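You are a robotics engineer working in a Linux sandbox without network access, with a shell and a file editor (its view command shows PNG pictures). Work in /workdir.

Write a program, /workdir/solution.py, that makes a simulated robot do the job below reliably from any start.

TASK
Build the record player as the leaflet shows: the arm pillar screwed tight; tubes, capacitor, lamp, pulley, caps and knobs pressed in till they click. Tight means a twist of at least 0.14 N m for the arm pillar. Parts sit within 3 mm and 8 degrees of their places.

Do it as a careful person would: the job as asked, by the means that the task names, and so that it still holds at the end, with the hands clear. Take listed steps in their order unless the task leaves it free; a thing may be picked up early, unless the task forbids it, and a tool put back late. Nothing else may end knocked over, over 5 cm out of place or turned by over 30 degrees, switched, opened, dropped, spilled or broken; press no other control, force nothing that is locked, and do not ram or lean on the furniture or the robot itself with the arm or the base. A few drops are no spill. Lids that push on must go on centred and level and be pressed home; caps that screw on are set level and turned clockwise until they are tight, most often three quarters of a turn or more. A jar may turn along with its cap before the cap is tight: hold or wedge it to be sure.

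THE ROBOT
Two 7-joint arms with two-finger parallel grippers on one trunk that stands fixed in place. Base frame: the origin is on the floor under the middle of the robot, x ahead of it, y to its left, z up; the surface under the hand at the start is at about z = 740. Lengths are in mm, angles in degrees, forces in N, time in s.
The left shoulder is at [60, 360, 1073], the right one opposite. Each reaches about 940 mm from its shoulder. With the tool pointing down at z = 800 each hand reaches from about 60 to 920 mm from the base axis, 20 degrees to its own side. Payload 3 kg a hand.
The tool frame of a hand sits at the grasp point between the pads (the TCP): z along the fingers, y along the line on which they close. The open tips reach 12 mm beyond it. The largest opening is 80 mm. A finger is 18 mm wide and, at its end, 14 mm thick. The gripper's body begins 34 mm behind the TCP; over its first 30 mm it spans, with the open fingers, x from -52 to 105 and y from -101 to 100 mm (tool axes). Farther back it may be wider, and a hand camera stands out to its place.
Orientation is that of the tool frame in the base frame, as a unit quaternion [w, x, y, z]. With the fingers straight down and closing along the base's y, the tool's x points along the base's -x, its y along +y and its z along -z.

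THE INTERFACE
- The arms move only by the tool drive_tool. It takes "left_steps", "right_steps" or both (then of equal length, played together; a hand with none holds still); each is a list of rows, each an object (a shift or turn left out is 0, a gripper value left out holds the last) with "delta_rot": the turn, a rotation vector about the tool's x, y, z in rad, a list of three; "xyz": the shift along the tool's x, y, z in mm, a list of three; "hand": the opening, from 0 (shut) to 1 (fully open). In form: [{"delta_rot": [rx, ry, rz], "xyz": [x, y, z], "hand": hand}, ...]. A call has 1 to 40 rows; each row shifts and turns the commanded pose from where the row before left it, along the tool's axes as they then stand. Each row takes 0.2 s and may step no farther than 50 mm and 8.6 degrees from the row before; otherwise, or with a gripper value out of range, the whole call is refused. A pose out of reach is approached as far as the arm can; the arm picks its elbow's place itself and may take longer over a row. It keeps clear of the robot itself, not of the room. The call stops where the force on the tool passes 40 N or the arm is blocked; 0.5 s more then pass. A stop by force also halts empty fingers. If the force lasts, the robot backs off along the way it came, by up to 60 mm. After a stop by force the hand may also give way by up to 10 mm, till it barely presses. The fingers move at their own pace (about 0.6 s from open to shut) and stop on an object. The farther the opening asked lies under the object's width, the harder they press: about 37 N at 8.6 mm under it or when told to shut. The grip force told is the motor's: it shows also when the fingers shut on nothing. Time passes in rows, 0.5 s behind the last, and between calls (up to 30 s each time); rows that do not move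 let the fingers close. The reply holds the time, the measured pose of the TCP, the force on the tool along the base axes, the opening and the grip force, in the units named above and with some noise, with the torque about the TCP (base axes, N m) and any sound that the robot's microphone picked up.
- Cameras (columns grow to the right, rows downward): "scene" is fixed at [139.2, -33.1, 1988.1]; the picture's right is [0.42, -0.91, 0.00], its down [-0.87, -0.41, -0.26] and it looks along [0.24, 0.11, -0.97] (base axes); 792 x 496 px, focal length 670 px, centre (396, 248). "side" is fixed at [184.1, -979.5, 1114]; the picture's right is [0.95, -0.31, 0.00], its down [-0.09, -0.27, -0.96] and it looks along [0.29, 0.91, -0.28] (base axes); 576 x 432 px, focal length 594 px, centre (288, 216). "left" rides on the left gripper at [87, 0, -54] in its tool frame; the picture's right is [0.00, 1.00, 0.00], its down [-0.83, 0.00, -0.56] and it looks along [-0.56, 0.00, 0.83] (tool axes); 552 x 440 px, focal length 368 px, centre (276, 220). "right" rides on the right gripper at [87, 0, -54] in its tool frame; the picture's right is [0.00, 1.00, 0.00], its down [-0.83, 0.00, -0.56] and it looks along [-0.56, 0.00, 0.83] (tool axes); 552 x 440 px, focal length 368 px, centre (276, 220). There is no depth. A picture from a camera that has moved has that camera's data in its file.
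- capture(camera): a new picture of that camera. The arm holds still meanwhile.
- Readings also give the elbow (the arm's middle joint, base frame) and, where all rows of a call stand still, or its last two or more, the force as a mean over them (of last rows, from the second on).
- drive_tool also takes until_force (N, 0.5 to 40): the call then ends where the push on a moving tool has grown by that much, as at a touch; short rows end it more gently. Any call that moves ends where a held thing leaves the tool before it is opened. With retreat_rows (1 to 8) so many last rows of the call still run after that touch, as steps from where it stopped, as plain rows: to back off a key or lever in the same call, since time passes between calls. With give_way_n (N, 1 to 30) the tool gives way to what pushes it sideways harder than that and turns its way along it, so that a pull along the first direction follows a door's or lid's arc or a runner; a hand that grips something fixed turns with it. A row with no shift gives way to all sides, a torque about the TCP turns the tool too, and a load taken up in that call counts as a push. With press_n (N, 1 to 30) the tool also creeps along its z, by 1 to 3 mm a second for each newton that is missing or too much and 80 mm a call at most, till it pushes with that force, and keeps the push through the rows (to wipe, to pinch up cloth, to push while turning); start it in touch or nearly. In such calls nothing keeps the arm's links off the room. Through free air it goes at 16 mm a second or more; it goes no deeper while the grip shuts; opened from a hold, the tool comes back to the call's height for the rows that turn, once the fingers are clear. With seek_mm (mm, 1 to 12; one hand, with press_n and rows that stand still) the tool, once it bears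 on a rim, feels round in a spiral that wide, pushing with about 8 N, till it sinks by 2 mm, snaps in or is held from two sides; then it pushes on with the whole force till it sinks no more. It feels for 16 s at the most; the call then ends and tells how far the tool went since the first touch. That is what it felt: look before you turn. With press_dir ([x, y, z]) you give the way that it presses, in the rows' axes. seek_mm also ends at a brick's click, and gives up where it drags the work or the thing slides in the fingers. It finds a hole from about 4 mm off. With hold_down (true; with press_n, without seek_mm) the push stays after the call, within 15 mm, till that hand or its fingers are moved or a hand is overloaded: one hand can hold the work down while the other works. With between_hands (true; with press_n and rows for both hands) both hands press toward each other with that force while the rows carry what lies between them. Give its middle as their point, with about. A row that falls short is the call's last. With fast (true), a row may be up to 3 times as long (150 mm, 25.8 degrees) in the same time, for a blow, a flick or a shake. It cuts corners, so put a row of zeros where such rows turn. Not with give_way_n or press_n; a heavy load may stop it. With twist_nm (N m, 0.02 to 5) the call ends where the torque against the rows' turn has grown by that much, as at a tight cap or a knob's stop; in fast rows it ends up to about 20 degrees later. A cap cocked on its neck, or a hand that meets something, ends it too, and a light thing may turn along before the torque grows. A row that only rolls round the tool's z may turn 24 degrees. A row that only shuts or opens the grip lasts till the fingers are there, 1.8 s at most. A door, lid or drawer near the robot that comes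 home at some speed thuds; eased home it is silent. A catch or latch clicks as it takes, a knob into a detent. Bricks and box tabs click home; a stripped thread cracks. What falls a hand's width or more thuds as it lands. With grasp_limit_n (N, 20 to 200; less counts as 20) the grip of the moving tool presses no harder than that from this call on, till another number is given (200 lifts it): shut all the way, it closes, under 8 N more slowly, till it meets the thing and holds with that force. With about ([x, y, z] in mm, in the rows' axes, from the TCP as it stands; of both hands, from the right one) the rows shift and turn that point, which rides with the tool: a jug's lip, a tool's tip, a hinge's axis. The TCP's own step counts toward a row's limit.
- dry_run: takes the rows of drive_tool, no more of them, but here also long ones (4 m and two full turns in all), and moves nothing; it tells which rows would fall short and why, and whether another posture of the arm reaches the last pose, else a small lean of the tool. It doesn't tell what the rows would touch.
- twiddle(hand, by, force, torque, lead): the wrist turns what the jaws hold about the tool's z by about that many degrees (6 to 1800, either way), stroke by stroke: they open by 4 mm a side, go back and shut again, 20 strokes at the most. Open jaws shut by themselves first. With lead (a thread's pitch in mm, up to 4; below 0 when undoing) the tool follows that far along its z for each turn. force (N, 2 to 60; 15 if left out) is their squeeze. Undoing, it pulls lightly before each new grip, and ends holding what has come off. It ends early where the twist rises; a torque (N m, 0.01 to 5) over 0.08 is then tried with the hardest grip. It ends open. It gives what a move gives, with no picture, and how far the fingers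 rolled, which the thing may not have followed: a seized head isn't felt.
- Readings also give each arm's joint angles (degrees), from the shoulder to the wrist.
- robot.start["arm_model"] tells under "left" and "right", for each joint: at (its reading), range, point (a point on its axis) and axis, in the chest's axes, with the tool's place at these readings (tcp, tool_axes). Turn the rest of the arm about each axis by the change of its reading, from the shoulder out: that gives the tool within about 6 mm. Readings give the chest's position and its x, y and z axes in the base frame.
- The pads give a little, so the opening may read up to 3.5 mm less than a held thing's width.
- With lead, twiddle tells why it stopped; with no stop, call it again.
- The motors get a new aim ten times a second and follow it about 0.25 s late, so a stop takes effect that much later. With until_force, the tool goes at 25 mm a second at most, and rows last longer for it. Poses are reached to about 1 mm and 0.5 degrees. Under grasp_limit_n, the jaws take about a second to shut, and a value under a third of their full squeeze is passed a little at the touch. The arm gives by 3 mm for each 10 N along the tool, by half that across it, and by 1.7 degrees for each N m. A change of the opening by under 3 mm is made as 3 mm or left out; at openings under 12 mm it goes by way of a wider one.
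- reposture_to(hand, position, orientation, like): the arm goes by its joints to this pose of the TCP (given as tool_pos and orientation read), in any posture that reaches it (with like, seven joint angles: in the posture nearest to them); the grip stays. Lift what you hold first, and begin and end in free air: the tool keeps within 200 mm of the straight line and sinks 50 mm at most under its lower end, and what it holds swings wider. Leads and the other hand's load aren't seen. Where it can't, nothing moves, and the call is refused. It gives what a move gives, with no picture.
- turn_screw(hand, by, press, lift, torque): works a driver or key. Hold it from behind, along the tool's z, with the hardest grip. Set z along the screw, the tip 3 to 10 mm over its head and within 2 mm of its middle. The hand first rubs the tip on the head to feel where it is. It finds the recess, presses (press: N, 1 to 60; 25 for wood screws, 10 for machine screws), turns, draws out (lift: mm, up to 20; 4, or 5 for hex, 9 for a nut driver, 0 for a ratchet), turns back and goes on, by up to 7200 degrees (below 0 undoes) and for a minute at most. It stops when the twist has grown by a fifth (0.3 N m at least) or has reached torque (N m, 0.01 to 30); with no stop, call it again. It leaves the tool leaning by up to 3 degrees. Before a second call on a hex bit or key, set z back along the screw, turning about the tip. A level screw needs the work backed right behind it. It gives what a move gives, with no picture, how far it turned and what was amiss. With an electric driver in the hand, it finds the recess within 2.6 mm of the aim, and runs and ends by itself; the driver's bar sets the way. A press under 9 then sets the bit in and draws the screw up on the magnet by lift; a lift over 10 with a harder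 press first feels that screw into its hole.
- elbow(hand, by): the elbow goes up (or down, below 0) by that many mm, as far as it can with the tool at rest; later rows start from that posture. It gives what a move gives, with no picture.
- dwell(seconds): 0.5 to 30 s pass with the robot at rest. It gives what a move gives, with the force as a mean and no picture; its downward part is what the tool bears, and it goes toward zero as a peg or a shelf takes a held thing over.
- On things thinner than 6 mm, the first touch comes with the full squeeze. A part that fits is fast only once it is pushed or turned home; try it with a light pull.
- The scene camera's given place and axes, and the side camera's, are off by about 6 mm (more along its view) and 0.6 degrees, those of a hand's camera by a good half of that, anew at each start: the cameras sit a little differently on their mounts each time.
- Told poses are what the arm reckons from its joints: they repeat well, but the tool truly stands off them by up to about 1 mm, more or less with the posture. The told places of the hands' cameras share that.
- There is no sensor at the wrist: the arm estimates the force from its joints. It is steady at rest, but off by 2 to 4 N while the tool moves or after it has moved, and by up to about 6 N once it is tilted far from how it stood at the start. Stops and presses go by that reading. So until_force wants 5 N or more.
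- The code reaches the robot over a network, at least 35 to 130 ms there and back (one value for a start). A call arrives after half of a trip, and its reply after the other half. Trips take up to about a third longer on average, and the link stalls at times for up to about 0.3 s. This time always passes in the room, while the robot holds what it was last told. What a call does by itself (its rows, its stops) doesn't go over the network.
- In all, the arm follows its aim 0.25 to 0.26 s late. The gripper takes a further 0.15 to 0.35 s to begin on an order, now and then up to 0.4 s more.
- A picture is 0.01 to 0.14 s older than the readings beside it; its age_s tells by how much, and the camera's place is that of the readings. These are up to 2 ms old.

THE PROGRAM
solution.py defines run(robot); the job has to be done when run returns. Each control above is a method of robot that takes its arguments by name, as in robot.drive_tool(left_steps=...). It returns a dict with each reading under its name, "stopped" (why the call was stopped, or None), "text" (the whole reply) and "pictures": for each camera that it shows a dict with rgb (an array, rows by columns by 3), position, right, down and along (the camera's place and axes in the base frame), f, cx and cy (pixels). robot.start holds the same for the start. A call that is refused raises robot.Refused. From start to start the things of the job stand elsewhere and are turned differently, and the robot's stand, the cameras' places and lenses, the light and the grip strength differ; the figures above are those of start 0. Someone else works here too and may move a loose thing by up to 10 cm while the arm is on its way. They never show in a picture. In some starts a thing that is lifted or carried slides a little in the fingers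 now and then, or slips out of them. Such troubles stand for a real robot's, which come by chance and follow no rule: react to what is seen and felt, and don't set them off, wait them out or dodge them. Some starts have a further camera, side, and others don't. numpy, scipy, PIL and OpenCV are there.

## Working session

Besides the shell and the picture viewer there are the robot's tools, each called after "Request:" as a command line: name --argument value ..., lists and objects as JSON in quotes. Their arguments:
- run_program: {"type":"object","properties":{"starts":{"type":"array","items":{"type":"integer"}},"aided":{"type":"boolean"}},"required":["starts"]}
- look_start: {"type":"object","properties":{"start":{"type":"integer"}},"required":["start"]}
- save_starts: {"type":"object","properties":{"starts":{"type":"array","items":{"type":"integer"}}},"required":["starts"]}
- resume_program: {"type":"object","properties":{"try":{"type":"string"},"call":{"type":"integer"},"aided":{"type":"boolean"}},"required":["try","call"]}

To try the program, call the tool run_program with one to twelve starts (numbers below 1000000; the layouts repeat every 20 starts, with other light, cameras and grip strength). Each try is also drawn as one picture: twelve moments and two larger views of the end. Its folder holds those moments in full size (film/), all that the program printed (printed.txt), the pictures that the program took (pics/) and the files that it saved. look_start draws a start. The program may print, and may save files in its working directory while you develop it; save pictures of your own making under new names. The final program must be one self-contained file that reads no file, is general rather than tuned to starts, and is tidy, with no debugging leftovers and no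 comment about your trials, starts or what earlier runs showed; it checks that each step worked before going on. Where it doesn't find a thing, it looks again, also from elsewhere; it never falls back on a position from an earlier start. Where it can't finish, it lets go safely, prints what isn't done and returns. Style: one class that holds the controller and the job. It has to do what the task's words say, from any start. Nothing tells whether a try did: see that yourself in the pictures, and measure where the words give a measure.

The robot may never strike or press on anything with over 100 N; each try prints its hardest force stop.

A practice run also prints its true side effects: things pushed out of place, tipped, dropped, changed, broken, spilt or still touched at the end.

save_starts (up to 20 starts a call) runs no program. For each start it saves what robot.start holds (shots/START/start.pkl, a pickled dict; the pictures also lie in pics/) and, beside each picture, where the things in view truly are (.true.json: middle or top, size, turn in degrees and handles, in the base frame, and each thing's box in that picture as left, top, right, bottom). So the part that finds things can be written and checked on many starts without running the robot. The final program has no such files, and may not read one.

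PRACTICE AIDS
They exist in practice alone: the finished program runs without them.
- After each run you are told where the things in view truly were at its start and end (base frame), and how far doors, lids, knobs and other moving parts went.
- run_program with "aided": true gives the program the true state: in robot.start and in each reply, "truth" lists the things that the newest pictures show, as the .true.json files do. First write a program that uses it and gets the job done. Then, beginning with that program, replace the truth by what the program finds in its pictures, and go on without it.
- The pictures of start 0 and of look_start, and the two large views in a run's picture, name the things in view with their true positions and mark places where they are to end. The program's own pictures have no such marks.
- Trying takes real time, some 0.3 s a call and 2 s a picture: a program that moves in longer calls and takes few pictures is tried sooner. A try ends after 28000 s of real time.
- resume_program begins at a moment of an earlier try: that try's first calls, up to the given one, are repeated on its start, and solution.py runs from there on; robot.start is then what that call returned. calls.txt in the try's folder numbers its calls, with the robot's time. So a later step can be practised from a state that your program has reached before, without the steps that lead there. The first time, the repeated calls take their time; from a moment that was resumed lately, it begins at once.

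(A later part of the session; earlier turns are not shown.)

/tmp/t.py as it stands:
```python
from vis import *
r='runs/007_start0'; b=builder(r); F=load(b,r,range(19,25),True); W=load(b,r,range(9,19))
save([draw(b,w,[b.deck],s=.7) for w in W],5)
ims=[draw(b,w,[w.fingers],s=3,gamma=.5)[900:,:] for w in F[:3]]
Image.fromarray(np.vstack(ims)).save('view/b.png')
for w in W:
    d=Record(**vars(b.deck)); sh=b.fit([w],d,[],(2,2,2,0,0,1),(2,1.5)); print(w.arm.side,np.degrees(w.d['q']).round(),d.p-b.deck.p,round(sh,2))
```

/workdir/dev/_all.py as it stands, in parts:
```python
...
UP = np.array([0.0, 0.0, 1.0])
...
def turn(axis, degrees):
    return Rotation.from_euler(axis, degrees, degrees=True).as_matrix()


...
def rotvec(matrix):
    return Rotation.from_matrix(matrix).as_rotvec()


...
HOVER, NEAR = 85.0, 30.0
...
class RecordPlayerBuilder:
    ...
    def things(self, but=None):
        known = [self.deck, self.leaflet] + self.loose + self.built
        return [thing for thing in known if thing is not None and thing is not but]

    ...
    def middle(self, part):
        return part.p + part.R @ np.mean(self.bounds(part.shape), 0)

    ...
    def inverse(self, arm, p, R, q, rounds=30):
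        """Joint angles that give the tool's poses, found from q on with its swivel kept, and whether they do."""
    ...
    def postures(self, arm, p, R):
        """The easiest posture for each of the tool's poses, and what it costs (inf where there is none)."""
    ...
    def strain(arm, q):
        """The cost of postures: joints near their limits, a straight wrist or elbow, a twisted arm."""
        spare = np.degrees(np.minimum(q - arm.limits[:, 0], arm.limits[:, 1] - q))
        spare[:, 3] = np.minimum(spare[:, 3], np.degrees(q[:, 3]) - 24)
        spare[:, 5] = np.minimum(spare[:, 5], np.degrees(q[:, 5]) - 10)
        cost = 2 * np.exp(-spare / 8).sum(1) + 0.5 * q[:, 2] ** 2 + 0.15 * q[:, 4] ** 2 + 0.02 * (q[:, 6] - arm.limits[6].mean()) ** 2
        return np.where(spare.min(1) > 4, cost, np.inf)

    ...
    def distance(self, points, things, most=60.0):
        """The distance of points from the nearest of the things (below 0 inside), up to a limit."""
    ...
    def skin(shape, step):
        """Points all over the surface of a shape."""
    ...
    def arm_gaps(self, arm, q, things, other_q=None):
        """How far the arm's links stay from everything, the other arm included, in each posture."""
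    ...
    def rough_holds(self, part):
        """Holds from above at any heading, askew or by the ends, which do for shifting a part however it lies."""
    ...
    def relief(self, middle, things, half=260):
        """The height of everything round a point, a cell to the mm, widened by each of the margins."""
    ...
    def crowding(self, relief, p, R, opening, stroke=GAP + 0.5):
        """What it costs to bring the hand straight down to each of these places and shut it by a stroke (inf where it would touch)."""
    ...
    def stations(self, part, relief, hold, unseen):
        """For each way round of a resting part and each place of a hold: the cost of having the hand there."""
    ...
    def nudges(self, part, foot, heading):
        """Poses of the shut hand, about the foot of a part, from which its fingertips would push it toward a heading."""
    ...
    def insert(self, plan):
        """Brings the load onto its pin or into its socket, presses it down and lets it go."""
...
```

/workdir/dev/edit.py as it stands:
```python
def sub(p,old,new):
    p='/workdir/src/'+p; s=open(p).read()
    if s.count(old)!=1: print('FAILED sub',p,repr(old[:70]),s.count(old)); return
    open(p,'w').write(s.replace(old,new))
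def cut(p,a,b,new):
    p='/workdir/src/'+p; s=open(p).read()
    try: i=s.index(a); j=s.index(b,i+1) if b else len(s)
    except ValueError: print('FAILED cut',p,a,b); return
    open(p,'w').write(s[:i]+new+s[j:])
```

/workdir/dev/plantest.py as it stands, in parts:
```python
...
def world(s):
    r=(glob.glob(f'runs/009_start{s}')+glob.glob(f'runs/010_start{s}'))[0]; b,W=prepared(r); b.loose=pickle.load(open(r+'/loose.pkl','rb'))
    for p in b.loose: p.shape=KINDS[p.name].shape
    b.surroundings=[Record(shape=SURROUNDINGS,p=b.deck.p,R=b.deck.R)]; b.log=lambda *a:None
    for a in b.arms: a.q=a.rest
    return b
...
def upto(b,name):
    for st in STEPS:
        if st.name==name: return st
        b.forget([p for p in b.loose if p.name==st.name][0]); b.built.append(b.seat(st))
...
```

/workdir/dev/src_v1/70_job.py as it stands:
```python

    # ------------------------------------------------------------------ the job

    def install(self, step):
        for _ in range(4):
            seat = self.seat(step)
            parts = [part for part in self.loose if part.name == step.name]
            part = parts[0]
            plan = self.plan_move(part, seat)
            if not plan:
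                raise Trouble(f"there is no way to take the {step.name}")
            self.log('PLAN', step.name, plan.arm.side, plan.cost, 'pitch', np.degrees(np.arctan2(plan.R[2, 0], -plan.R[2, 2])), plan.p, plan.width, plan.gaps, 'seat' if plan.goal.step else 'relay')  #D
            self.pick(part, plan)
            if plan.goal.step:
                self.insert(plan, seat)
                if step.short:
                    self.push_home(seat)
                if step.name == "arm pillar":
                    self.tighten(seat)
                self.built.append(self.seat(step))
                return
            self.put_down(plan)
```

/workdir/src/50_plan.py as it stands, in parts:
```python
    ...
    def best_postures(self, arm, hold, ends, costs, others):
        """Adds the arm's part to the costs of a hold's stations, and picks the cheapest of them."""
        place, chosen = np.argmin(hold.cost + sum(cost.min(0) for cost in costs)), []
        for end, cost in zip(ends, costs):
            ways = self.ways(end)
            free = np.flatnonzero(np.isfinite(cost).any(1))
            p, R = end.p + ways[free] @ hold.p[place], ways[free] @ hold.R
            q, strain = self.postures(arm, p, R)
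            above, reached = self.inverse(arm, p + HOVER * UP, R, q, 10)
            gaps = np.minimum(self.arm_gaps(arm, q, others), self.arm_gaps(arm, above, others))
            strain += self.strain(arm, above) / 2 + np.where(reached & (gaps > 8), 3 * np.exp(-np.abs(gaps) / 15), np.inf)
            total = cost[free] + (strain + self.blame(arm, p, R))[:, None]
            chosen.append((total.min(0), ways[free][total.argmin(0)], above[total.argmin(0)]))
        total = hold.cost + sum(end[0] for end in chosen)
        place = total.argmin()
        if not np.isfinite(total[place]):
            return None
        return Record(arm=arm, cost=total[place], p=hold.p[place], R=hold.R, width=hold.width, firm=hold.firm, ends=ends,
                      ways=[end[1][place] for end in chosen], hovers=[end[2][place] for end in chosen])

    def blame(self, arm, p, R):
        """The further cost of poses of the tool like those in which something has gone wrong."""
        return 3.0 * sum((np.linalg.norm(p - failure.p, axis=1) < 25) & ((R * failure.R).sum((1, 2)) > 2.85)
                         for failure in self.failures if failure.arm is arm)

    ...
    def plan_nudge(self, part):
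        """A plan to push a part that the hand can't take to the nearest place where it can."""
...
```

```bash
cd /workdir; cat src/70_job.py src/99_run.py; cat dev/build.py dev/hooks.py dev/x_drop.py
```

```text
    # ------------------------------------------------------------------ the job

    def get_bearings(self):
        """Finds the chassis, the leaflet and all the parts, and sets the cameras right."""
        self.park()
        for shift in (0, 60, -60):
            views = self.survey(shift)
            self.deck = self.find_deck(views) or self.deck
            self.leaflet = self.deck and self.find_leaflet(views)
            if self.leaflet:
                break
        if not self.deck:
            raise Trouble("the chassis isn't to be seen")
        self.surroundings = [Record(shape=SURROUNDINGS, p=self.deck.p, R=self.deck.R)]
        self.calibrate()
        for view in views:
            self.mount(view)
        self.leaflet = self.find_leaflet(views) or self.leaflet
        views = self.scan()
        if self.leaflet:
            self.fit(views, self.leaflet, [self.deck], (3, 3, 0.5, 0, 1, 1), (4, 3, 2), turn("z", np.degrees(np.arctan2(*self.leaflet.R[1::-1, 0]))))
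        self.examine(views, fallen=False)
        self.search(self.missing())

    def examine(self, views, fallen=True):
        """Takes stock by these pictures, and looks more closely at what they newly show but not clearly."""
        known = list(self.loose)
        self.take_stock(views, fallen)
        for part in [part for part in self.loose if all(part is not old for old in known) and part.sure < CLEAR]:
            closer = self.look_twice(self.middle(part), 220, 15)
            if closer:
                self.forget(part)
                self.take_stock(closer, fallen)

    def search(self, names):
        """Looks over the whole table from one side after another, till none of these parts is missing."""
        for yaw, slant in ((70, 24), (-70, 24), (0, 0), (0, 34)):
            if any(name in self.missing() for name in names):
                self.examine(self.scan(yaw, slant))

    def follow_deck(self, views):
        """Takes note of it if the chassis has been pushed aside, with all that is built on it."""
        found, old = [], copy(self.deck)
        for x, y, yaw in [(0, 0, 0)] + list(product((-30, -15, 0, 15, 30), (-30, -15, 0, 15, 30), (-6, 0, 6))):
            deck = Record(shape=DECK, p=old.p + [x, y, 0], R=turn("z", yaw) @ old.R)
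            found.append((self.fit(views, deck, self.built + self.loose, (6, 6, 0, 0, 0, 2), (14, 10, 6, 4, 3, 2)), deck))
            if found[0][0] > 0.55:
                break
        share, deck = max(found, key=lambda item: item[0])
        change = deck.R @ old.R.T
        self.log('deck', found[0][0], share, deck.p - old.p, np.degrees(rotvec(change))[2])  #D
        if share > 0.5 and np.linalg.norm(deck.p - old.p) + 120 * np.linalg.norm(rotvec(change)) > 2:
            for thing in [self.deck] + self.built:
                thing.p, thing.R = deck.p + change @ (thing.p - old.p), change @ thing.R

    def recover(self):
        """Frees the hands after a mishap, and sees how things lie round it and on the chassis."""
        self.clear_hands()
        views = self.look_twice(self.mishap, 280, 15)
        overhead = self.look_twice(self.deck.p, 330, 15)
        self.follow_deck(overhead)
        self.examine(views + overhead)
        for distance, yaw in ((240, 135), (340, -135)):
            if self.missing():
                self.examine(self.look_twice(self.mishap, distance, 25, yaw))
        for seat in self.built:
            if seat.name == "tone arm" and self.distance(self.mishap[None], [seat], 200.0)[0] < 150:
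                seat.fast = False
        self.mishap = None

    def choose(self, step):
        """The plan that best brings a step on: its part to the seat, or to a handier spot, or a neighbour out of its way."""
        parts = [part for part in self.loose if part.name == step.name]
        plans = list(filter(None, [self.plan_move(part, step) for part in parts]))
        plans = plans or list(filter(None, map(self.plan_nudge, parts))) or list(filter(None, map(self.plan_clearing, parts)))
        if not plans:
            self.mishap = self.middle(parts[0])
            self.forget(parts[0])
            self.ghosts.append(parts[0])
            raise Trouble(f"there is no way to take the {step.name}")
        return min(plans, key=lambda plan: plan.cost)

    def clear_hands(self):
        """Takes the hands up from wherever they are, and lays down what they hold."""
        for arm in self.arms:
            if self.path_gaps(arm, arm.q[None], self.other(arm).q)[0] < 40 and arm.p[2] < self.table + 250:
                self.rise(arm, HOVER)
            if arm.load:
                self.set_aside(arm)

    def steps_left(self):
        return [step for step in STEPS if not any(seat.step is step and seat.fast for seat in self.built)]

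    def seated(self, step):
        return next((seat for seat in self.built if seat.step is step), None)

    def find(self, step):
        """Tells whether a step's part is known or can be found: lying about, or fallen onto its very seat."""
        if not self.seated(step) and all(part.name != step.name for part in self.loose):
            if self.inspect(self.seat(step)).share > THERE + 0.06:
                self.built.append(self.seat(step))
            else:
                self.search([step.name])
        return self.seated(step) or any(part.name == step.name for part in self.loose)

    def advance(self, step):
        """Brings a step on by one move of a part."""
        if not self.seated(step):
            plan = self.choose(step)
            self.log('PLAN', plan.ends[0].name, plan.arm.side, plan.cost, 'pitch', np.degrees(np.arctan2(plan.R[2, 0], -plan.R[2, 2])), plan.p, plan.width, np.array(plan.gaps), 'seat' if plan.ends[-1].step else 'relay')  #D
            if plan.ends[0].name == "nudge":
                return self.nudge(plan)
            if not self.pick(plan.ends[0], plan):
                return
            if not plan.ends[-1].step:
                return self.put_down(plan)
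            self.insert(plan)
        self.make_fast(self.seated(step))
        self.seated(step).fast, self.heard = True, ""

    def assemble(self):
        """Does the leaflet's steps in their order; after a mishap it sees how things lie, and tries another way."""
        tries = Counter()
        while self.steps_left():
            step, self.attempt = self.steps_left()[0], None
            tries[id(step)] += 1
            if tries[id(step)] > TRIES:
                raise Trouble(f"the {step.name} won't go into its place")
            try:
                if self.mishap is not None:
                    self.recover()
                elif self.find(step):
                    self.advance(step)
                else:
                    break
            except (Trouble, self.robot.Refused) as trouble:
                print(f"{step.name}: {trouble}")
                self.log('TROUBLE', step.name, trouble)  #D
                self.failures += [self.attempt] * bool(self.attempt)
                tries[id(step)] += 0 if self.attempt else 5
                if self.mishap is None:
                    self.mishap = (self.attempt or self.seat(step)).p
        if self.steps_left():
            raise Trouble(f"the {step.name} isn't to be found")

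    def build(self):
        """Does the whole job, and tells how it ended."""
        try:
            self.get_bearings()
            self.assemble()
        except (Trouble, self.robot.Refused) as trouble:
            self.doubts.append(f"{trouble}; not fitted: {', '.join(step.name for step in self.steps_left())}")
        try:
            self.clear_hands()
            self.final_look()  #D
            self.park()
        except (Trouble, self.robot.Refused) as trouble:
            self.doubts.append(f"the hands couldn't be taken away: {trouble}")
        for doubt in self.doubts:
            print("Not done:", doubt)
        if not self.doubts:
            print(f"All {len(STEPS)} parts are fitted; the arm pillar was tightened to {TWIST} N m.")


def run(robot):
    RecordPlayerBuilder(robot).build()
"""build.py [final | EXPERIMENT.py]: writes solution.py"""
import sys,glob,re
def source(mode=None):
    fs=sorted(glob.glob('/workdir/src/*.py'))
    body=''.join(open(f).read() for f in fs if not f.endswith('99_run.py'))
    tail=''.join(open(f).read() for f in fs if f.endswith('99_run.py'))
    if mode=='final':
        return ''.join(l for l in (body+tail).splitlines(True) if not l.rstrip().endswith('#D'))
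    return body+open('/workdir/dev/hooks.py').read()+(tail if not mode else '\n\n'+open(mode).read())
if __name__=='__main__':
    s=source(sys.argv[1] if len(sys.argv)>1 else None); compile(s,'solution.py','exec'); open('/workdir/solution.py','w').write(s); print(len(s.splitlines()),'lines')

    def keep(self, arm, reply, tag=''):
        import pickle, inspect
        self.n_shots = getattr(self, 'n_shots', 0) + 1
        names = [f.function for f in inspect.stack()[2:6]]
        tag = tag or '_'.join([n for n in names if n not in ('look_from', 'look', 'look_at', '<listcomp>')][:2])
        pack = lambda t: t and dict(name=t.name, p=t.p.copy(), R=t.R.copy())
        d = dict(reply['pictures'][arm.side], cam=arm.side, width=arm.width, camera=dict(vars(arm.camera)), tool=(arm.p, arm.R), q=arm.q, table=self.table,
                 load=pack(arm.load), things=[pack(t) for t in self.things()], built=len(self.built), tag=tag, truth=reply.get('truth'))
        pickle.dump(d, open(f'shot_{self.n_shots:03d}_{tag}.pkl', 'wb'))
        if 'recover' in tag and self.missing() and reply.get('truth') and getattr(self, 'told', None) is not self.mishap:
            for t in reply['truth']:
                if any(n in t['name'] and t['name'] != 'platter bearing' or n == t['name'].split()[-1] for n in self.missing()):
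                    self.told = self.mishap; self.log('   truth', t['name'], np.array(t['centre']) - self.deck.p, 'tilt', t.get('tilt'), 'yaw', t['yaw'])
        if self.n_shots == 1:
            pickle.dump({k: v for k, v in self.robot.start.items()}, open('start.pkl', 'wb'))

    def log(self, *a):
        import time
        np.set_printoptions(precision=1, suppress=True, linewidth=200)
        with open('log.txt', 'a') as f:
            print(f'[{getattr(self, "n_shots", 0)} {getattr(self, "n_shots", 0) + getattr(self, "n_calls", 0)} {getattr(self, "clock", 0):.0f}s/{time.time() - T0:.0f}w{time.process_time():.0f}c]', *[round(float(x), 2) if isinstance(x, (float, np.floating)) else x for x in a], file=f)

    def note(self, arm, tag, reply):
        lines = [l for l in reply['text'].splitlines() if not l.startswith(('left_', 'right_', 'time', 'chest', 'stops so')) and 'stopped in row' not in l and 'changed by' not in l and 'joints allow' not in l]
        at = (self.carried(arm).p if arm.load else arm.p) - self.focus.p
        self.log('   ', tag, at, 'F', arm.force, 'w', arm.width, *lines)

    def watch(self, control, arguments, reply):
        self.n_calls = getattr(self, 'n_calls', 0) + 1
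        self.clock = reply['time']
        if __import__('time').time() - T0 > CAP:
            self.log('CAP'); raise SystemExit('time cap')
        heard = [l for l in reply['text'].splitlines() if l.startswith('heard')]
        if heard and 'snap' not in heard[0] or reply['stopped'] and 'until_force' not in arguments and control != 'twiddle':
            self.log('   !', control, reply['stopped'], *heard, [k for k in arguments if 'steps' not in k])

    def final_look(self):
        if self.deck:
            for yaw in (0, 90, -90):
                self.look_at(self.deck.p + [0, 0, 20], 300, yaw, 34)


T0, CAP = __import__('time').time(), 3300
TRIES = 22
class Dropper(RecordPlayerBuilder):
    fuse, dropped = None, ()
    def hazard(self, arm, q):
        self.last_way = q
        return super().hazard(arm, q)
    def carry(self, arm, p, R, like):
        if not self.dropped:
            self.rng = np.random.default_rng(int(abs(self.deck.p[0] * 1000)))
        if len(self.steps_left()) not in self.dropped:
            self.dropped += (len(self.steps_left()),)
            if self.rng.random() < 0.6:
                self.fuse = -self.rng.uniform(0.2, 1.0)
        try:
            super().carry(arm, p, R, like)
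        finally:
            self.fuse = None
    def follow(self, arm, places, ways, **stops):
        import sys
        if self.fuse is not None and sys._getframe(1).f_code.co_name == 'carry':
            if self.fuse < 0:
                self.fuse = max(1, int(-self.fuse * (len(self.last_way) - 1)))
            if self.fuse <= len(places):
                super().follow(arm, places[:self.fuse], ways[:self.fuse])
                self.log('DROP', arm.load.name, self.middle(self.carried(arm)) - self.deck.p)
                name, arm.load, self.mishap = arm.load.name, None, arm.p - 20 * UP
                self.set_opening(arm, arm.width + 10)
                self.pause(arm, 3)
                raise Trouble(f'dropped the {name}')
            self.fuse -= len(places)
        return super().follow(arm, places, ways, **stops)
    def search(self, names):
        if any(name in self.missing() for name in names):
            self.examine(self.scan(70, 24), fallen=False)
    def assemble(self):
        for _ in range(4):
            try:
                return super().assemble()
            except Trouble as t:
                step = self.steps_left()[0]
                self.log('GAVE UP', step.name, t); print('GAVE UP', step.name, t)
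                if step.name in ('tone arm', 'arm pillar'):
                    return
                if not self.seated(step):
                    self.built.append(self.seat(step))
                self.seated(step).fast = True

def run(robot):
    Dropper(robot).build()
```

```bash
cd /workdir; cat dev/plantest.py; echo ------; cat dev/t10.py; echo -----; cat dev/t.py; echo ----; cat dev/vis.py
```

```text
from vis import *
def world(s):
    r=(glob.glob(f'runs/009_start{s}')+glob.glob(f'runs/010_start{s}'))[0]; b,W=prepared(r); b.loose=pickle.load(open(r+'/loose.pkl','rb'))
    for p in b.loose: p.shape=KINDS[p.name].shape
    b.surroundings=[Record(shape=SURROUNDINGS,p=b.deck.p,R=b.deck.R)]; b.log=lambda *a:None
    for a in b.arms: a.q=a.rest
    return b
say=lambda pl:'%s %s %.0f c%.1f h%.0f e%.0f w%.0f g%s'%(pl.ends[0].name,pl.arm.side[0],np.degrees(np.arctan2(pl.R[2,0],-pl.R[2,2])),pl.cost,pl.p[2],pl.p[0],pl.width,'/'.join('%g'%round(g) for g in pl.gaps))
def upto(b,name):
    for st in STEPS:
        if st.name==name: return st
        b.forget([p for p in b.loose if p.name==st.name][0]); b.built.append(b.seat(st))
def play(b,st,out):
    for k in range(5):
        try: pl=b.choose(st)
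        except Trouble as e: out.append('NONE '+str(e)); b.built.append(b.seat(st)); return
        b.forget(pl.ends[0])
        if pl.ends[-1].step:
            if pl.cost>6 and st.name!='lamp' : out.append(say(pl))
            b.built.append(b.seat(st)); return
        out.append('RELAY '+say(pl)); r=pl.ends[-1]; b.loose.append(Record(name=r.name,shape=r.shape,p=r.p,R=pl.ways[-1]))
    out.append('LOOP '+st.name)
if __name__=='__main__':
  for s in sys.argv[1:]:
    s,*only=s.split(':'); b=world(s); out=[]; t0=time.time()
    for st in [upto(b,only[0])] if only else STEPS: play(b,st,out)
    print(s,round(time.time()-t0),'s:','; '.join(out),flush=True)
------
from plantest import *
b=world('10'); st=upto(b,'lamp'); part=[p for p in b.loose if p.name=='lamp'][0]; others=b.things(but=part); m=b.middle(part)
arm=b.arms[1]; rng=np.random.default_rng(0); res=[]
S=b.skin(part.shape,1.0)@part.R.T+part.p
t0=time.time()
while time.time()-t0<400:
    n=200; yaw=rng.uniform(-25,25,(n,1)); lean=rng.uniform(5,24,(n,1)); roll=rng.uniform(-25,25,(n,1)); e=rng.uniform(-6,8,n); d=rng.uniform(3,10.5,n)
    R=turn('z',yaw)@turn('y',-lean)@TOOL_DOWN@turn('z',180)@turn('x',roll)
    p=m+R[:,:,0]*e[:,None]-R[:,:,2]*d[:,None]
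    q,c=b.postures(arm,p,R); ok=np.flatnonzero(np.isfinite(c))
    if not len(ok): continue
    g=b.gaps(b.hand_skin,p[ok],R[ok],others)[1]; t=b.gaps(b.finger_skin(30.0),p[ok],R[ok],others)[0]
    for k,gg,tt in zip(ok,g,t):
        if gg>1 and tt>0.7: res.append((gg,tt,yaw[k,0],lean[k,0],roll[k,0],e[k],d[k],c[k]))
res.sort(reverse=True); print(len(res)); print(np.array(res[:25]).round(1))
-----
from plantest import *
b=world(10); upto(b,'lamp'); part=[p for p in b.loose if p.name=='lamp'][0]; a=b.arms[1]
O=b.things(but=part); p0=part.p.copy()
for d in ([0,0,0],[2,0,0],[-1,1,0]):
    part.p=p0+d; body=b.skin(part.shape,3.)@part.R.T+part.p; foot=np.r_[b.middle(part)[:2],body[:,2].min()]
    rel=b.relief(foot,O+b.columns); H=b.nudges(part,foot,270); best=[]
    for h in H:
        c=b.crowding(rel,foot+h.p,h.R,6.)+h.cost
        if np.isfinite(c).any():
            q,s=b.postures(a,foot+h.p,np.tile(h.R,(len(c),1,1))); t=c+s
            best+=[(t[k].round(1),h.R[:,2].round(2).tolist(),h.p[k].round().tolist()) for k in np.flatnonzero(np.isfinite(t))]
    print(d,len(best),sorted(best)[:3])
part.p=p0
t0=time.time(); pl=b.plan_nudge(part); print(pl and (pl.cost-30,pl.p,pl.R,pl.ends[-1].p-pl.ends[0].p),time.time()-t0)
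----
import sys,glob,pickle,time,os
os.environ['OMP_NUM_THREADS']='1'; os.environ['OPENBLAS_NUM_THREADS']='1'
sys.path.insert(0,'/workdir/dev')
from PIL import Image
from show import grid
import build
_s=build.source(); exec(compile(_s,'/workdir/dev/_all.py','exec')); open('/workdir/dev/_all.py','w').write(_s) if os.environ.get('ALL','1')=='1' else 0
np.set_printoptions(precision=2,suppress=True,linewidth=170)
TN={'output transformer':'transformer','platter bearing':'bearing','motor pulley':'pulley','amplifier tube':'tube','pilot lamp':'lamp'}
def shape_of(n): return DECK if n=='chassis' else LEAFLET if n=='leaflet' else KINDS[n].shape
def unpack(t): return t and Record(name=t['name'],p=t['p'].copy(),R=t['R'].copy(),shape=shape_of(t['name']))
def builder(run):
    f=run+'/start.pkl' if os.path.exists(run+'/start.pkl') else run
    return RecordPlayerBuilder(Record(start=pickle.load(open(f,'rb')),Refused=KeyError))
def load(b,run,nums=None,state=False):
    out=[]
    for f in sorted(glob.glob(run+'/shot_*.pkl')):
        n=int(os.path.basename(f).split('_')[1])
        if nums is not None and n not in nums: continue
        d=pickle.load(open(f,'rb')); arm=b.arms[d['cam']=='right']; arm.width=d['width']; arm.p,arm.R=d['tool']; arm.q=d['q']
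        if state:
            arm.camera=Record(**d['camera']); b.table=d['table']; T=[unpack(t) for t in d['things']]
            b.deck=([t for t in T if t.name=='chassis']+[None])[0]; b.leaflet=([t for t in T if t.name=='leaflet']+[None])[0]
            b.loose=[t for t in T if t.name in KINDS]; arm.load=unpack(d['load'])
        w=b.view_of(arm,d); w.tag=d['tag']; w.n=n; w.d=d; out.append(w)
    return out
def draw(b,w,things,others=[],s=2,crop=None,gamma=1):
    im=cv2.resize((255*(w.rgb/255)**gamma).astype('u1'),None,fx=s,fy=s,interpolation=cv2.INTER_CUBIC)
    allp=[]
    for t in things:
        e=b.edges(w,t,[o for o in things+others+[w.fingers] if o is not t])
        if not len(e.pixels): continue
        off,st=b.match(w,e,2); allp.append(e.pixels)
        for p,o,k in zip(e.pixels,off,st):
            cv2.circle(im,tuple(np.round(((p+.5)*s-.5)*16).astype(int)),14,(0,255,0) if abs(o)<1 and k>.08 else (255,0,0),-1,cv2.LINE_AA,4)
    if crop and allp:
        c=(np.vstack(allp).min(0)+np.vstack(allp).max(0))/2*s
        im=cv2.getRectSubPix(im,(crop,crop),(float(round(c[0])),float(round(c[1]))))
    return im
def save(ims,cols,name='a'): Image.fromarray(grid(ims,cols)).save(f'/workdir/view/{name}.png')
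def adjust(b,x,prior,model,n_views,reaches=(4,3,2,2,1.5),verbose=True):
    """model(x,k)->(view,thing,others); x refined by edge matches"""
    x=np.array(x,float); x0=x.copy(); prior=np.array(prior,float)
    for reach in reaches:
        Js,rs,ws=[],[],[]
        for k in range(n_views):
            w,t,o=model(x,k); e=b.edges(w,t,o)
            if not len(e.pixels): continue
            off,st=b.match(w,e,reach)
            eye=(w.p-t.p)@t.R; lo,hi=b.bounds(t.shape); step=3*np.linalg.norm(eye-(lo+hi)/2)/w.f
            n0=len(b.outline(t.shape,eye,step)[0])
            J=np.zeros((len(off),len(x)))
            for i in np.flatnonzero(prior>0):
                for h in(1e-4,-1e-4):
                    y=x.copy(); y[i]+=h; w2,t2,_=model(y,k)
                    if t2.shape is t.shape and (t2.p==t.p).all() and (t2.R==t.R).all() and (w2.p==w.p).all() and (w2.R==w.R).all(): break
                    L=b.outline(t2.shape,(w2.p-t2.p)@t2.R,step)[0]
                    if len(L)==n0:
                        J[:,i]=((b.project(w2,L[e.index]@t2.R.T+t2.p)-e.pixels)*e.normals).sum(1)/h; break
            Js.append(J*prior); rs.append(off); ws.append(np.clip((st-.05)/.25,0,1))
        J=np.vstack(Js); r=np.concatenate(rs); tr=np.concatenate(ws); d=np.zeros(len(x)); tot=np.where(prior>0,(x-x0)/np.maximum(prior,1e-9),0)
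        for width in reach*np.array([1,.6,.4,.3,.3]):
            wt=tr/(1+((r-J@d)/width)**2)**2
            H=J.T@(J*wt[:,None])+np.eye(len(x)); d=np.linalg.solve(H,J.T@(wt*r)-tot)
        x+=d*prior
        res=r-J@d
    if verbose: print('n',len(r),'rms',np.sqrt((wt*res**2).sum()/wt.sum()),'inl',np.mean((np.abs(res)<1)&(tr>0)))
    return x,np.sqrt(np.diag(np.linalg.inv(H)))*prior

def prepared(r):
    """builder with deck, calibration and leaflet from an e5-type run, and its scan views"""
    b=builder(r); W=load(b,r,range(19,35),True); c=r+'/cal.pkl'
    if not os.path.exists(c):
        b.log=lambda *a: None
        pickle.dump(b.find_leaflet(W+load(b,r,range(1,19))),open(c,'wb')); del b.log
    b.leaflet=pickle.load(open(c,'rb'))
    return b,W
```

```bash
cd /workdir; cat > dev/t.py <<'E'
from plantest import *
b=world(10); upto(b,'lamp'); part=[p for p in b.loose if p.name=='lamp'][0]; a=b.arms[1]
O=b.things(but=part); p0=part.p.copy()
print('deck',b.deck.p,np.degrees(rotvec(b.deck.R)),'lamp',part.p,part.R[:,2],b.middle(part),(b.middle(part)-b.deck.p)@b.deck.R)
print('leaflet',b.leaflet.p,(b.leaflet.p-b.deck.p)@b.deck.R)
for o in b.loose: print(o.name,((b.middle(o)-b.deck.p)@b.deck.R).round())
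body=b.skin(part.shape,3.)@part.R.T+part.p; foot=np.r_[b.middle(part)[:2],body[:,2].min()]
for heading in (240,255,270,285,300):
    rel=b.relief(foot,O+b.columns); H=b.nudges(part,foot,heading); best=[]
    for h in H:
        c=b.crowding(rel,foot+h.p,h.R,6.)+h.cost
        if np.isfinite(c).any():
            R=np.tile(h.R,(len(c),1,1))
            q,s=b.postures(a,foot+h.p,R); t=c+s
            above,reached=b.inverse(a,foot+h.p+HOVER*UP,R,q,10)
            g=np.minimum(b.arm_gaps(a,q,O),b.arm_gaps(a,above,O))
            best+=[(t[k].round(1),h.R[:,2].round(2).tolist(),h.p[k].round().tolist(),bool(reached[k]),b.strain(a,above)[k].round(1),g[k].round()) for k in np.flatnonzero(np.isfinite(t))]
    print(heading,len(best)); [print('  ',x) for x in sorted(best)[:5]]
E
cd /workdir; timeout 500 python dev/t.py
```

```text
deck [674.45 -50.13 802.33] [0.   0.   0.01] lamp [848.89 -88.44 749.33] [0.7  0.71 0.  ] [857.05 -80.19 749.33] [182.59 -30.09 -53.  ]
leaflet [924.87  31.78 744.18] [250.42  81.88 -58.15]
control knob [-170. -200.  -53.]
tone arm [  97. -275.  -49.]
speed knob [-133. -494.  -53.]
control knob [  39. -482.  -53.]
pivot cap [ 134. -198.  -54.]
arm rest [  59. -403.  -40.]
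transformer [ 166. -359.  -42.]
lamp [183. -30. -53.]
arm pillar [-183. -114.  -49.]
counterweight [  54. -198.  -55.]
240 0
255 0
270 2
   (np.float64(8.4), [0.23, 0.42, -0.88], [3.0, 27.0, 30.0], True, np.float64(0.4), np.float64(34.0))
   (np.float64(8.9), [0.23, 0.42, -0.88], [6.0, 27.0, 30.0], True, np.float64(0.4), np.float64(33.0))
285 0
300 0
```

```bash
cd /workdir; cat > dev/t.py <<'E'
from plantest import *
b=world(10); upto(b,'lamp'); part=[p for p in b.loose if p.name=='lamp'][0]; a=b.arms[1]
self=b
others, body = self.things(but=part), self.skin(part.shape, 3.0) @ part.R.T + part.p
foot = np.r_[self.middle(part)[:2], body[:, 2].min()]
body = body[body[:, 2] > foot[2] + 4]
holds = self.holds(part.name, part.R[2, 2] < -0.5) + self.rough_holds(part)
heading=270.01
N=self.nudges(part, foot, heading)
for length in (25, 50, 75, 100, 125, 175):
    shifts = np.outer(np.linspace(0, length, 1 + length // 25), turn("z", heading)[:, 0])
    room = self.distance(body + shifts[:, None], others, 3.0).min(1)
    borne = self.distance(foot + shifts - 3 * UP, others) < 0
    ends, plan = [Record(name="nudge", p=foot + shift, R=np.eye(3), step=None) for shift in shifts], None
    plan = self.plan(ends, N, others)
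    pushed = Record(name=part.name, p=part.p + 0.8 * shifts[-1], R=part.R)
    g=self.plan([pushed], holds, others)
    print(length,room,borne,plan and plan.cost,g and (g.cost,g.firm))
h=[h for h in N if np.allclose(h.R[:,2],[0.23,0.42,-0.88],atol=0.01)]
for hh in h:
  for e in ends:
    rel=b.relief(e.p,others+b.columns); c=b.stations(e,rel,hh,0)[0]; R=np.tile(hh.R,(len(c),1,1)); q,s=b.postures(a,e.p+hh.p,R)
    print(e.p, np.isfinite(c).astype(int), np.isfinite(s).astype(int))
E
cd /workdir; timeout 500 python dev/t.py
```

```text
25 [3. 3.] [False False] None None
50 [3. 3. 3.] [False False False] None None
75 [3. 3. 3. 3.] [False False False False] None (np.float64(13.146035812673391), False)
100 [3. 3. 3. 3. 3.] [False False False False False] None (np.float64(12.816850316011358), False)
125 [3. 3. 3. 3. 3. 3.] [False False False False False False] None (np.float64(12.214631984691735), False)
175 [3. 3. 3. 3. 3. 3. 3. 3.] [False False False False False False False False] None (np.float64(9.014272756502148), False)
[857.05 -80.19 740.33] [0 0 0 0 0 0 0 0 0 0 0 0 0 0 0 0 0 0 0 0 0] [1 1 0 1 0 1 0 1 1 1 1 1 1 0 1 1 1 1 1 1 1]
[ 857.05 -105.19  740.33] [0 0 0 0 0 0 0 0 0 0 0 0 0 0 0 0 0 0 0 0 0] [1 1 1 1 1 1 1 1 1 1 1 1 1 1 1 1 1 1 1 1 1]
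[ 857.05 -130.19  740.33] [0 0 0 0 0 0 0 0 0 0 0 0 0 0 0 0 0 0 0 0 0] [1 1 1 1 1 1 1 1 1 1 1 1 1 1 1 1 1 1 1 1 1]
[ 857.06 -155.19  740.33] [0 0 0 0 0 0 0 0 0 0 0 0 0 0 0 0 0 0 0 0 0] [1 1 1 1 1 1 1 1 1 1 1 1 1 1 1 1 1 1 1 1 1]
[ 857.06 -180.19  740.33] [0 0 0 0 0 0 0 0 0 0 0 0 0 0 0 0 0 0 0 0 0] [1 1 1 1 1 1 1 1 1 1 1 1 1 1 1 1 1 1 1 1 1]
[ 857.07 -205.19  740.33] [0 0 0 0 0 0 0 0 0 0 0 0 0 0 0 0 0 0 0 0 0] [1 1 1 1 1 1 1 1 1 1 1 1 1 1 1 1 1 1 1 1 1]
[ 857.07 -230.19  740.33] [0 0 0 0 0 0 0 0 0 0 0 0 0 0 0 0 0 0 0 0 0] [1 1 1 1 1 1 1 1 1 1 1 1 1 1 1 1 1 1 1 1 1]
[ 857.08 -255.19  740.33] [0 0 0 0 0 0 0 0 1 0 1 0 1 0 1 1 1 1 1 1 1] [1 1 1 1 1 1 1 1 1 1 1 1 1 1 1 1 1 1 1 1 1]
[857.05 -80.19 740.33] [0 0 0 0 0 0 1 0 0 0 0 0 0 1 0 0 0 0 1 0 1] [1 1 0 1 0 1 0 1 1 1 1 1 1 0 1 1 1 1 1 1 1]
[ 857.05 -105.19  740.33] [0 0 0 0 0 0 1 0 0 0 0 0 0 1 0 0 0 0 1 0 1] [1 1 1 1 1 1 1 1 1 1 1 1 1 1 1 1 1 1 1 1 1]
[ 857.05 -130.19  740.33] [0 0 0 0 0 0 1 0 0 0 0 0 0 1 0 0 0 0 1 0 1] [1 1 1 1 1 1 1 1 1 1 1 1 1 1 1 1 1 1 1 1 1]
[ 857.06 -155.19  740.33] [0 0 0 0 0 0 1 0 0 0 0 0 0 1 0 0 0 0 1 0 1] [1 1 1 1 1 1 1 1 1 1 1 1 1 1 1 1 1 1 1 1 1]
[ 857.06 -180.19  740.33] [0 0 0 0 0 0 1 0 0 0 0 0 0 1 0 0 0 0 1 0 1] [1 1 1 1 1 1 1 1 1 1 1 1 1 1 1 1 1 1 1 1 1]
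[ 857.07 -205.19  740.33] [0 0 0 0 0 0 1 0 0 0 0 0 0 1 0 0 0 0 1 0 1] [1 1 1 1 1 1 1 1 1 1 1 1 1 1 1 1 1 1 1 1 1]
[ 857.07 -230.19  740.33] [0 0 0 0 0 0 0 0 0 0 0 0 0 0 0 0 0 0 0 0 0] [1 1 1 1 1 1 1 1 1 1 1 1 1 1 1 1 1 1 1 1 1]
[ 857.08 -255.19  740.33] [0 0 0 0 0 0 0 0 1 0 1 0 1 0 1 1 1 1 1 1 1] [1 1 1 1 1 1 1 1 1 1 1 1 1 1 1 1 1 1 1 1 1]
```

```bash
cd /workdir; cat > /tmp/e.py <<'E'
import sys; sys.path.insert(0,'/workdir/dev')
from edit import *
cut('50_plan.py','''        for end, cost in zip(ends, costs):
            ways = self.ways(end)''','''        total = hold.cost + sum(end[0] for end in chosen)''','''        for end, cost in zip(ends, costs):
            free = np.isfinite(cost).any(1)
            ways, tried = self.ways(end)[free], hold.p if len(cost) == 1 else hold.p[[place]]
            p, R = (end.p + tried @ ways.swapaxes(1, 2)).reshape(-1, 3), np.repeat(ways @ hold.R, len(tried), 0)
            q, strain = self.postures(arm, p, R)
            above, reached = self.inverse(arm, p + HOVER * UP, R, q, 10)
            gaps = np.minimum(self.arm_gaps(arm, q, others), self.arm_gaps(arm, above, others))
            strain += self.strain(arm, above) / 2 + np.where(reached & (gaps > 8), 3 * np.exp(-np.abs(gaps) / 15), np.inf)
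            total = cost[free] + (strain + self.blame(arm, p, R)).reshape(len(ways), -1)
            best = total.argmin(0)
            chosen.append((total.min(0), ways[best], above[best + np.arange(len(tried))]))
''')
E
python /tmp/e.py; sed -n '/def best_postures/,/def blame/p' src/50_plan.py; cat > dev/t.py <<'E'
from plantest import *
b=world(10); upto(b,'lamp'); part=[p for p in b.loose if p.name=='lamp'][0]
t0=time.time(); pl=b.plan_nudge(part); print(pl and (pl.cost-30,pl.p,pl.R,pl.ends[-1].p-pl.ends[0].p),time.time()-t0)
E
timeout 500 python dev/t.py & timeout 500 python dev/plantest.py 0 16; wait
```

```text
    def best_postures(self, arm, hold, ends, costs, others):
        """Adds the arm's part to the costs of a hold's stations, and picks the cheapest of them."""
        place, chosen = np.argmin(hold.cost + sum(cost.min(0) for cost in costs)), []
        for end, cost in zip(ends, costs):
            free = np.isfinite(cost).any(1)
            ways, tried = self.ways(end)[free], hold.p if len(cost) == 1 else hold.p[[place]]
            p, R = (end.p + tried @ ways.swapaxes(1, 2)).reshape(-1, 3), np.repeat(ways @ hold.R, len(tried), 0)
            q, strain = self.postures(arm, p, R)
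            above, reached = self.inverse(arm, p + HOVER * UP, R, q, 10)
            gaps = np.minimum(self.arm_gaps(arm, q, others), self.arm_gaps(arm, above, others))
            strain += self.strain(arm, above) / 2 + np.where(reached & (gaps > 8), 3 * np.exp(-np.abs(gaps) / 15), np.inf)
            total = cost[free] + (strain + self.blame(arm, p, R)).reshape(len(ways), -1)
            best = total.argmin(0)
            chosen.append((total.min(0), ways[best], above[best + np.arange(len(tried))]))
        total = hold.cost + sum(end[0] for end in chosen)
        place = total.argmin()
        if not np.isfinite(total[place]):
            return None
        return Record(arm=arm, cost=total[place], p=hold.p[place], R=hold.R, width=hold.width, firm=hold.firm, ends=ends,
                      ways=[end[1][place] for end in chosen], hovers=[end[2][place] for end in chosen])

    def blame(self, arm, p, R):
(np.float64(34.26198518683009), array([ 5.68, 27.23, 30.42]), array([[ 0.97,  0.11,  0.23],
       [ 0.  , -0.91,  0.42],
       [ 0.26, -0.41, -0.88]]), array([  0.01, -75.  ,   0.  ])) 148.4674255847931
0 206 s: RELAY tube r 120 c18.8 h35 e-3 w44 g8/8; RELAY lamp l 0 c25.8 h12 e-8 w23 g8/8
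16 131 s: RELAY tube r 95 c21.2 h35 e-7 w44 g6/8; RELAY lamp l 58 c25.8 h12 e-8 w23 g8/8
```

```bash
cd /workdir; grep PLAN runs/021_start0/log.txt | cut -c1-170
```

```text
[34 124 155s] PLAN bearing left 2.38 pitch 45.0 [ 0.  0. 17.] 21.8 [8. 8.] seat
[36 134 203s] PLAN bearing left 2.65 pitch 45.0 [ 0.  0. 17.] 21.8 [8. 8.] seat
[43 199 311s] PLAN pulley left 3.43 pitch 30.0 [ 0.  0. 18.] 15.8 [8. 8.] seat
[48 254 398s] PLAN idler wheel left 4.64 pitch 25.0 [-2.5  0.  16. ] 41.2 [8. 8.] seat
[55 318 496s] PLAN platter left 1.11 pitch 10.0 [ 0.  0. 33.] 38 [8. 8.] seat
[62 374 584s] PLAN spindle cap left 3.04 pitch 20.0 [ 0.  0. 17.] 31.8 [8. 8.] seat
[67 426 668s] PLAN capacitor right 3.02 pitch -50.0 [-2.5  0.  24.5] 31.6 [8. 8.] seat
[72 480 757s] PLAN tube left 3.83 pitch -50.0 [-2.5  0.  41. ] 26.6 [8. 8.] seat
[77 536 860s] PLAN tube left 20.28 pitch -75.0 [-8.5  0.  14. ] 30.4 [3. 8.] relay
[79 571 933s] PLAN tube left 3.1 pitch -50.0 [-2.5  0.  41. ] 26.6 [8. 8.] seat
[80 575 938s] PLAN tube left 3.1 pitch -50.0 [-2.5  0.  41. ] 26.6 [8. 8.] seat
[85 627 1015s] PLAN lamp left 25.83 pitch -75.0 [-8.  -0.  11.6] 23.2 [8. 8.] relay
[87 663 1083s] PLAN lamp left 11.7 pitch -40.0 [-7.   0.  19.6] 18 [8. 8.] seat
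[88 667 1105s] PLAN lamp left 11.7 pitch -40.0 [-7.   0.  19.6] 18 [8. 8.] seat
[96 747 1233s] PLAN transformer left 2.16 pitch 5.0 [ 0.   0.  20.5] 34 [8. 8.] seat
[103 802 1314s] PLAN speed knob left 2.86 pitch 25.0 [ 0.  0. 18.] 27.0 [8. 6.] seat
[108 853 1396s] PLAN control knob left 1.49 pitch 10.0 [ 0.  0. 17.] 23.1 [8. 8.] seat
[113 902 1468s] PLAN control knob right 2.3 pitch 5.0 [ 0.  0. 16.] 23.1 [8. 8.] seat
[118 951 1544s] PLAN arm pillar right 3.99 pitch -45.0 [-5.   0.  17.5] 26.8 [8. 8.] seat
[128 1042 1755s] PLAN arm rest right 1.72 pitch 20.0 [ 0.  0. 32.] 14 [8. 8.] seat
[135 1097 1835s] PLAN tone arm left 2.17 pitch 0.0 [  0.  -30.   13.7] 12 [8. 8.] seat
[142 1154 1924s] PLAN counterweight right 0.98 pitch 5.0 [ 0.  0. 14.] 24 [8. 8.] seat
[149 1207 1998s] PLAN pivot cap right 1.23 pitch 10.0 [ 0.  0. 15.] 21.3 [8. 8.] seat
```

```bash
cd /workdir; rm -rf runs/020_* ; rm -f runs/021_*/shot_*.pkl; python dev/build.py; df -h /workdir | tail -1
```

```text
2046 lines
/dev/vda        252G  3.5G   78G   5% /
```

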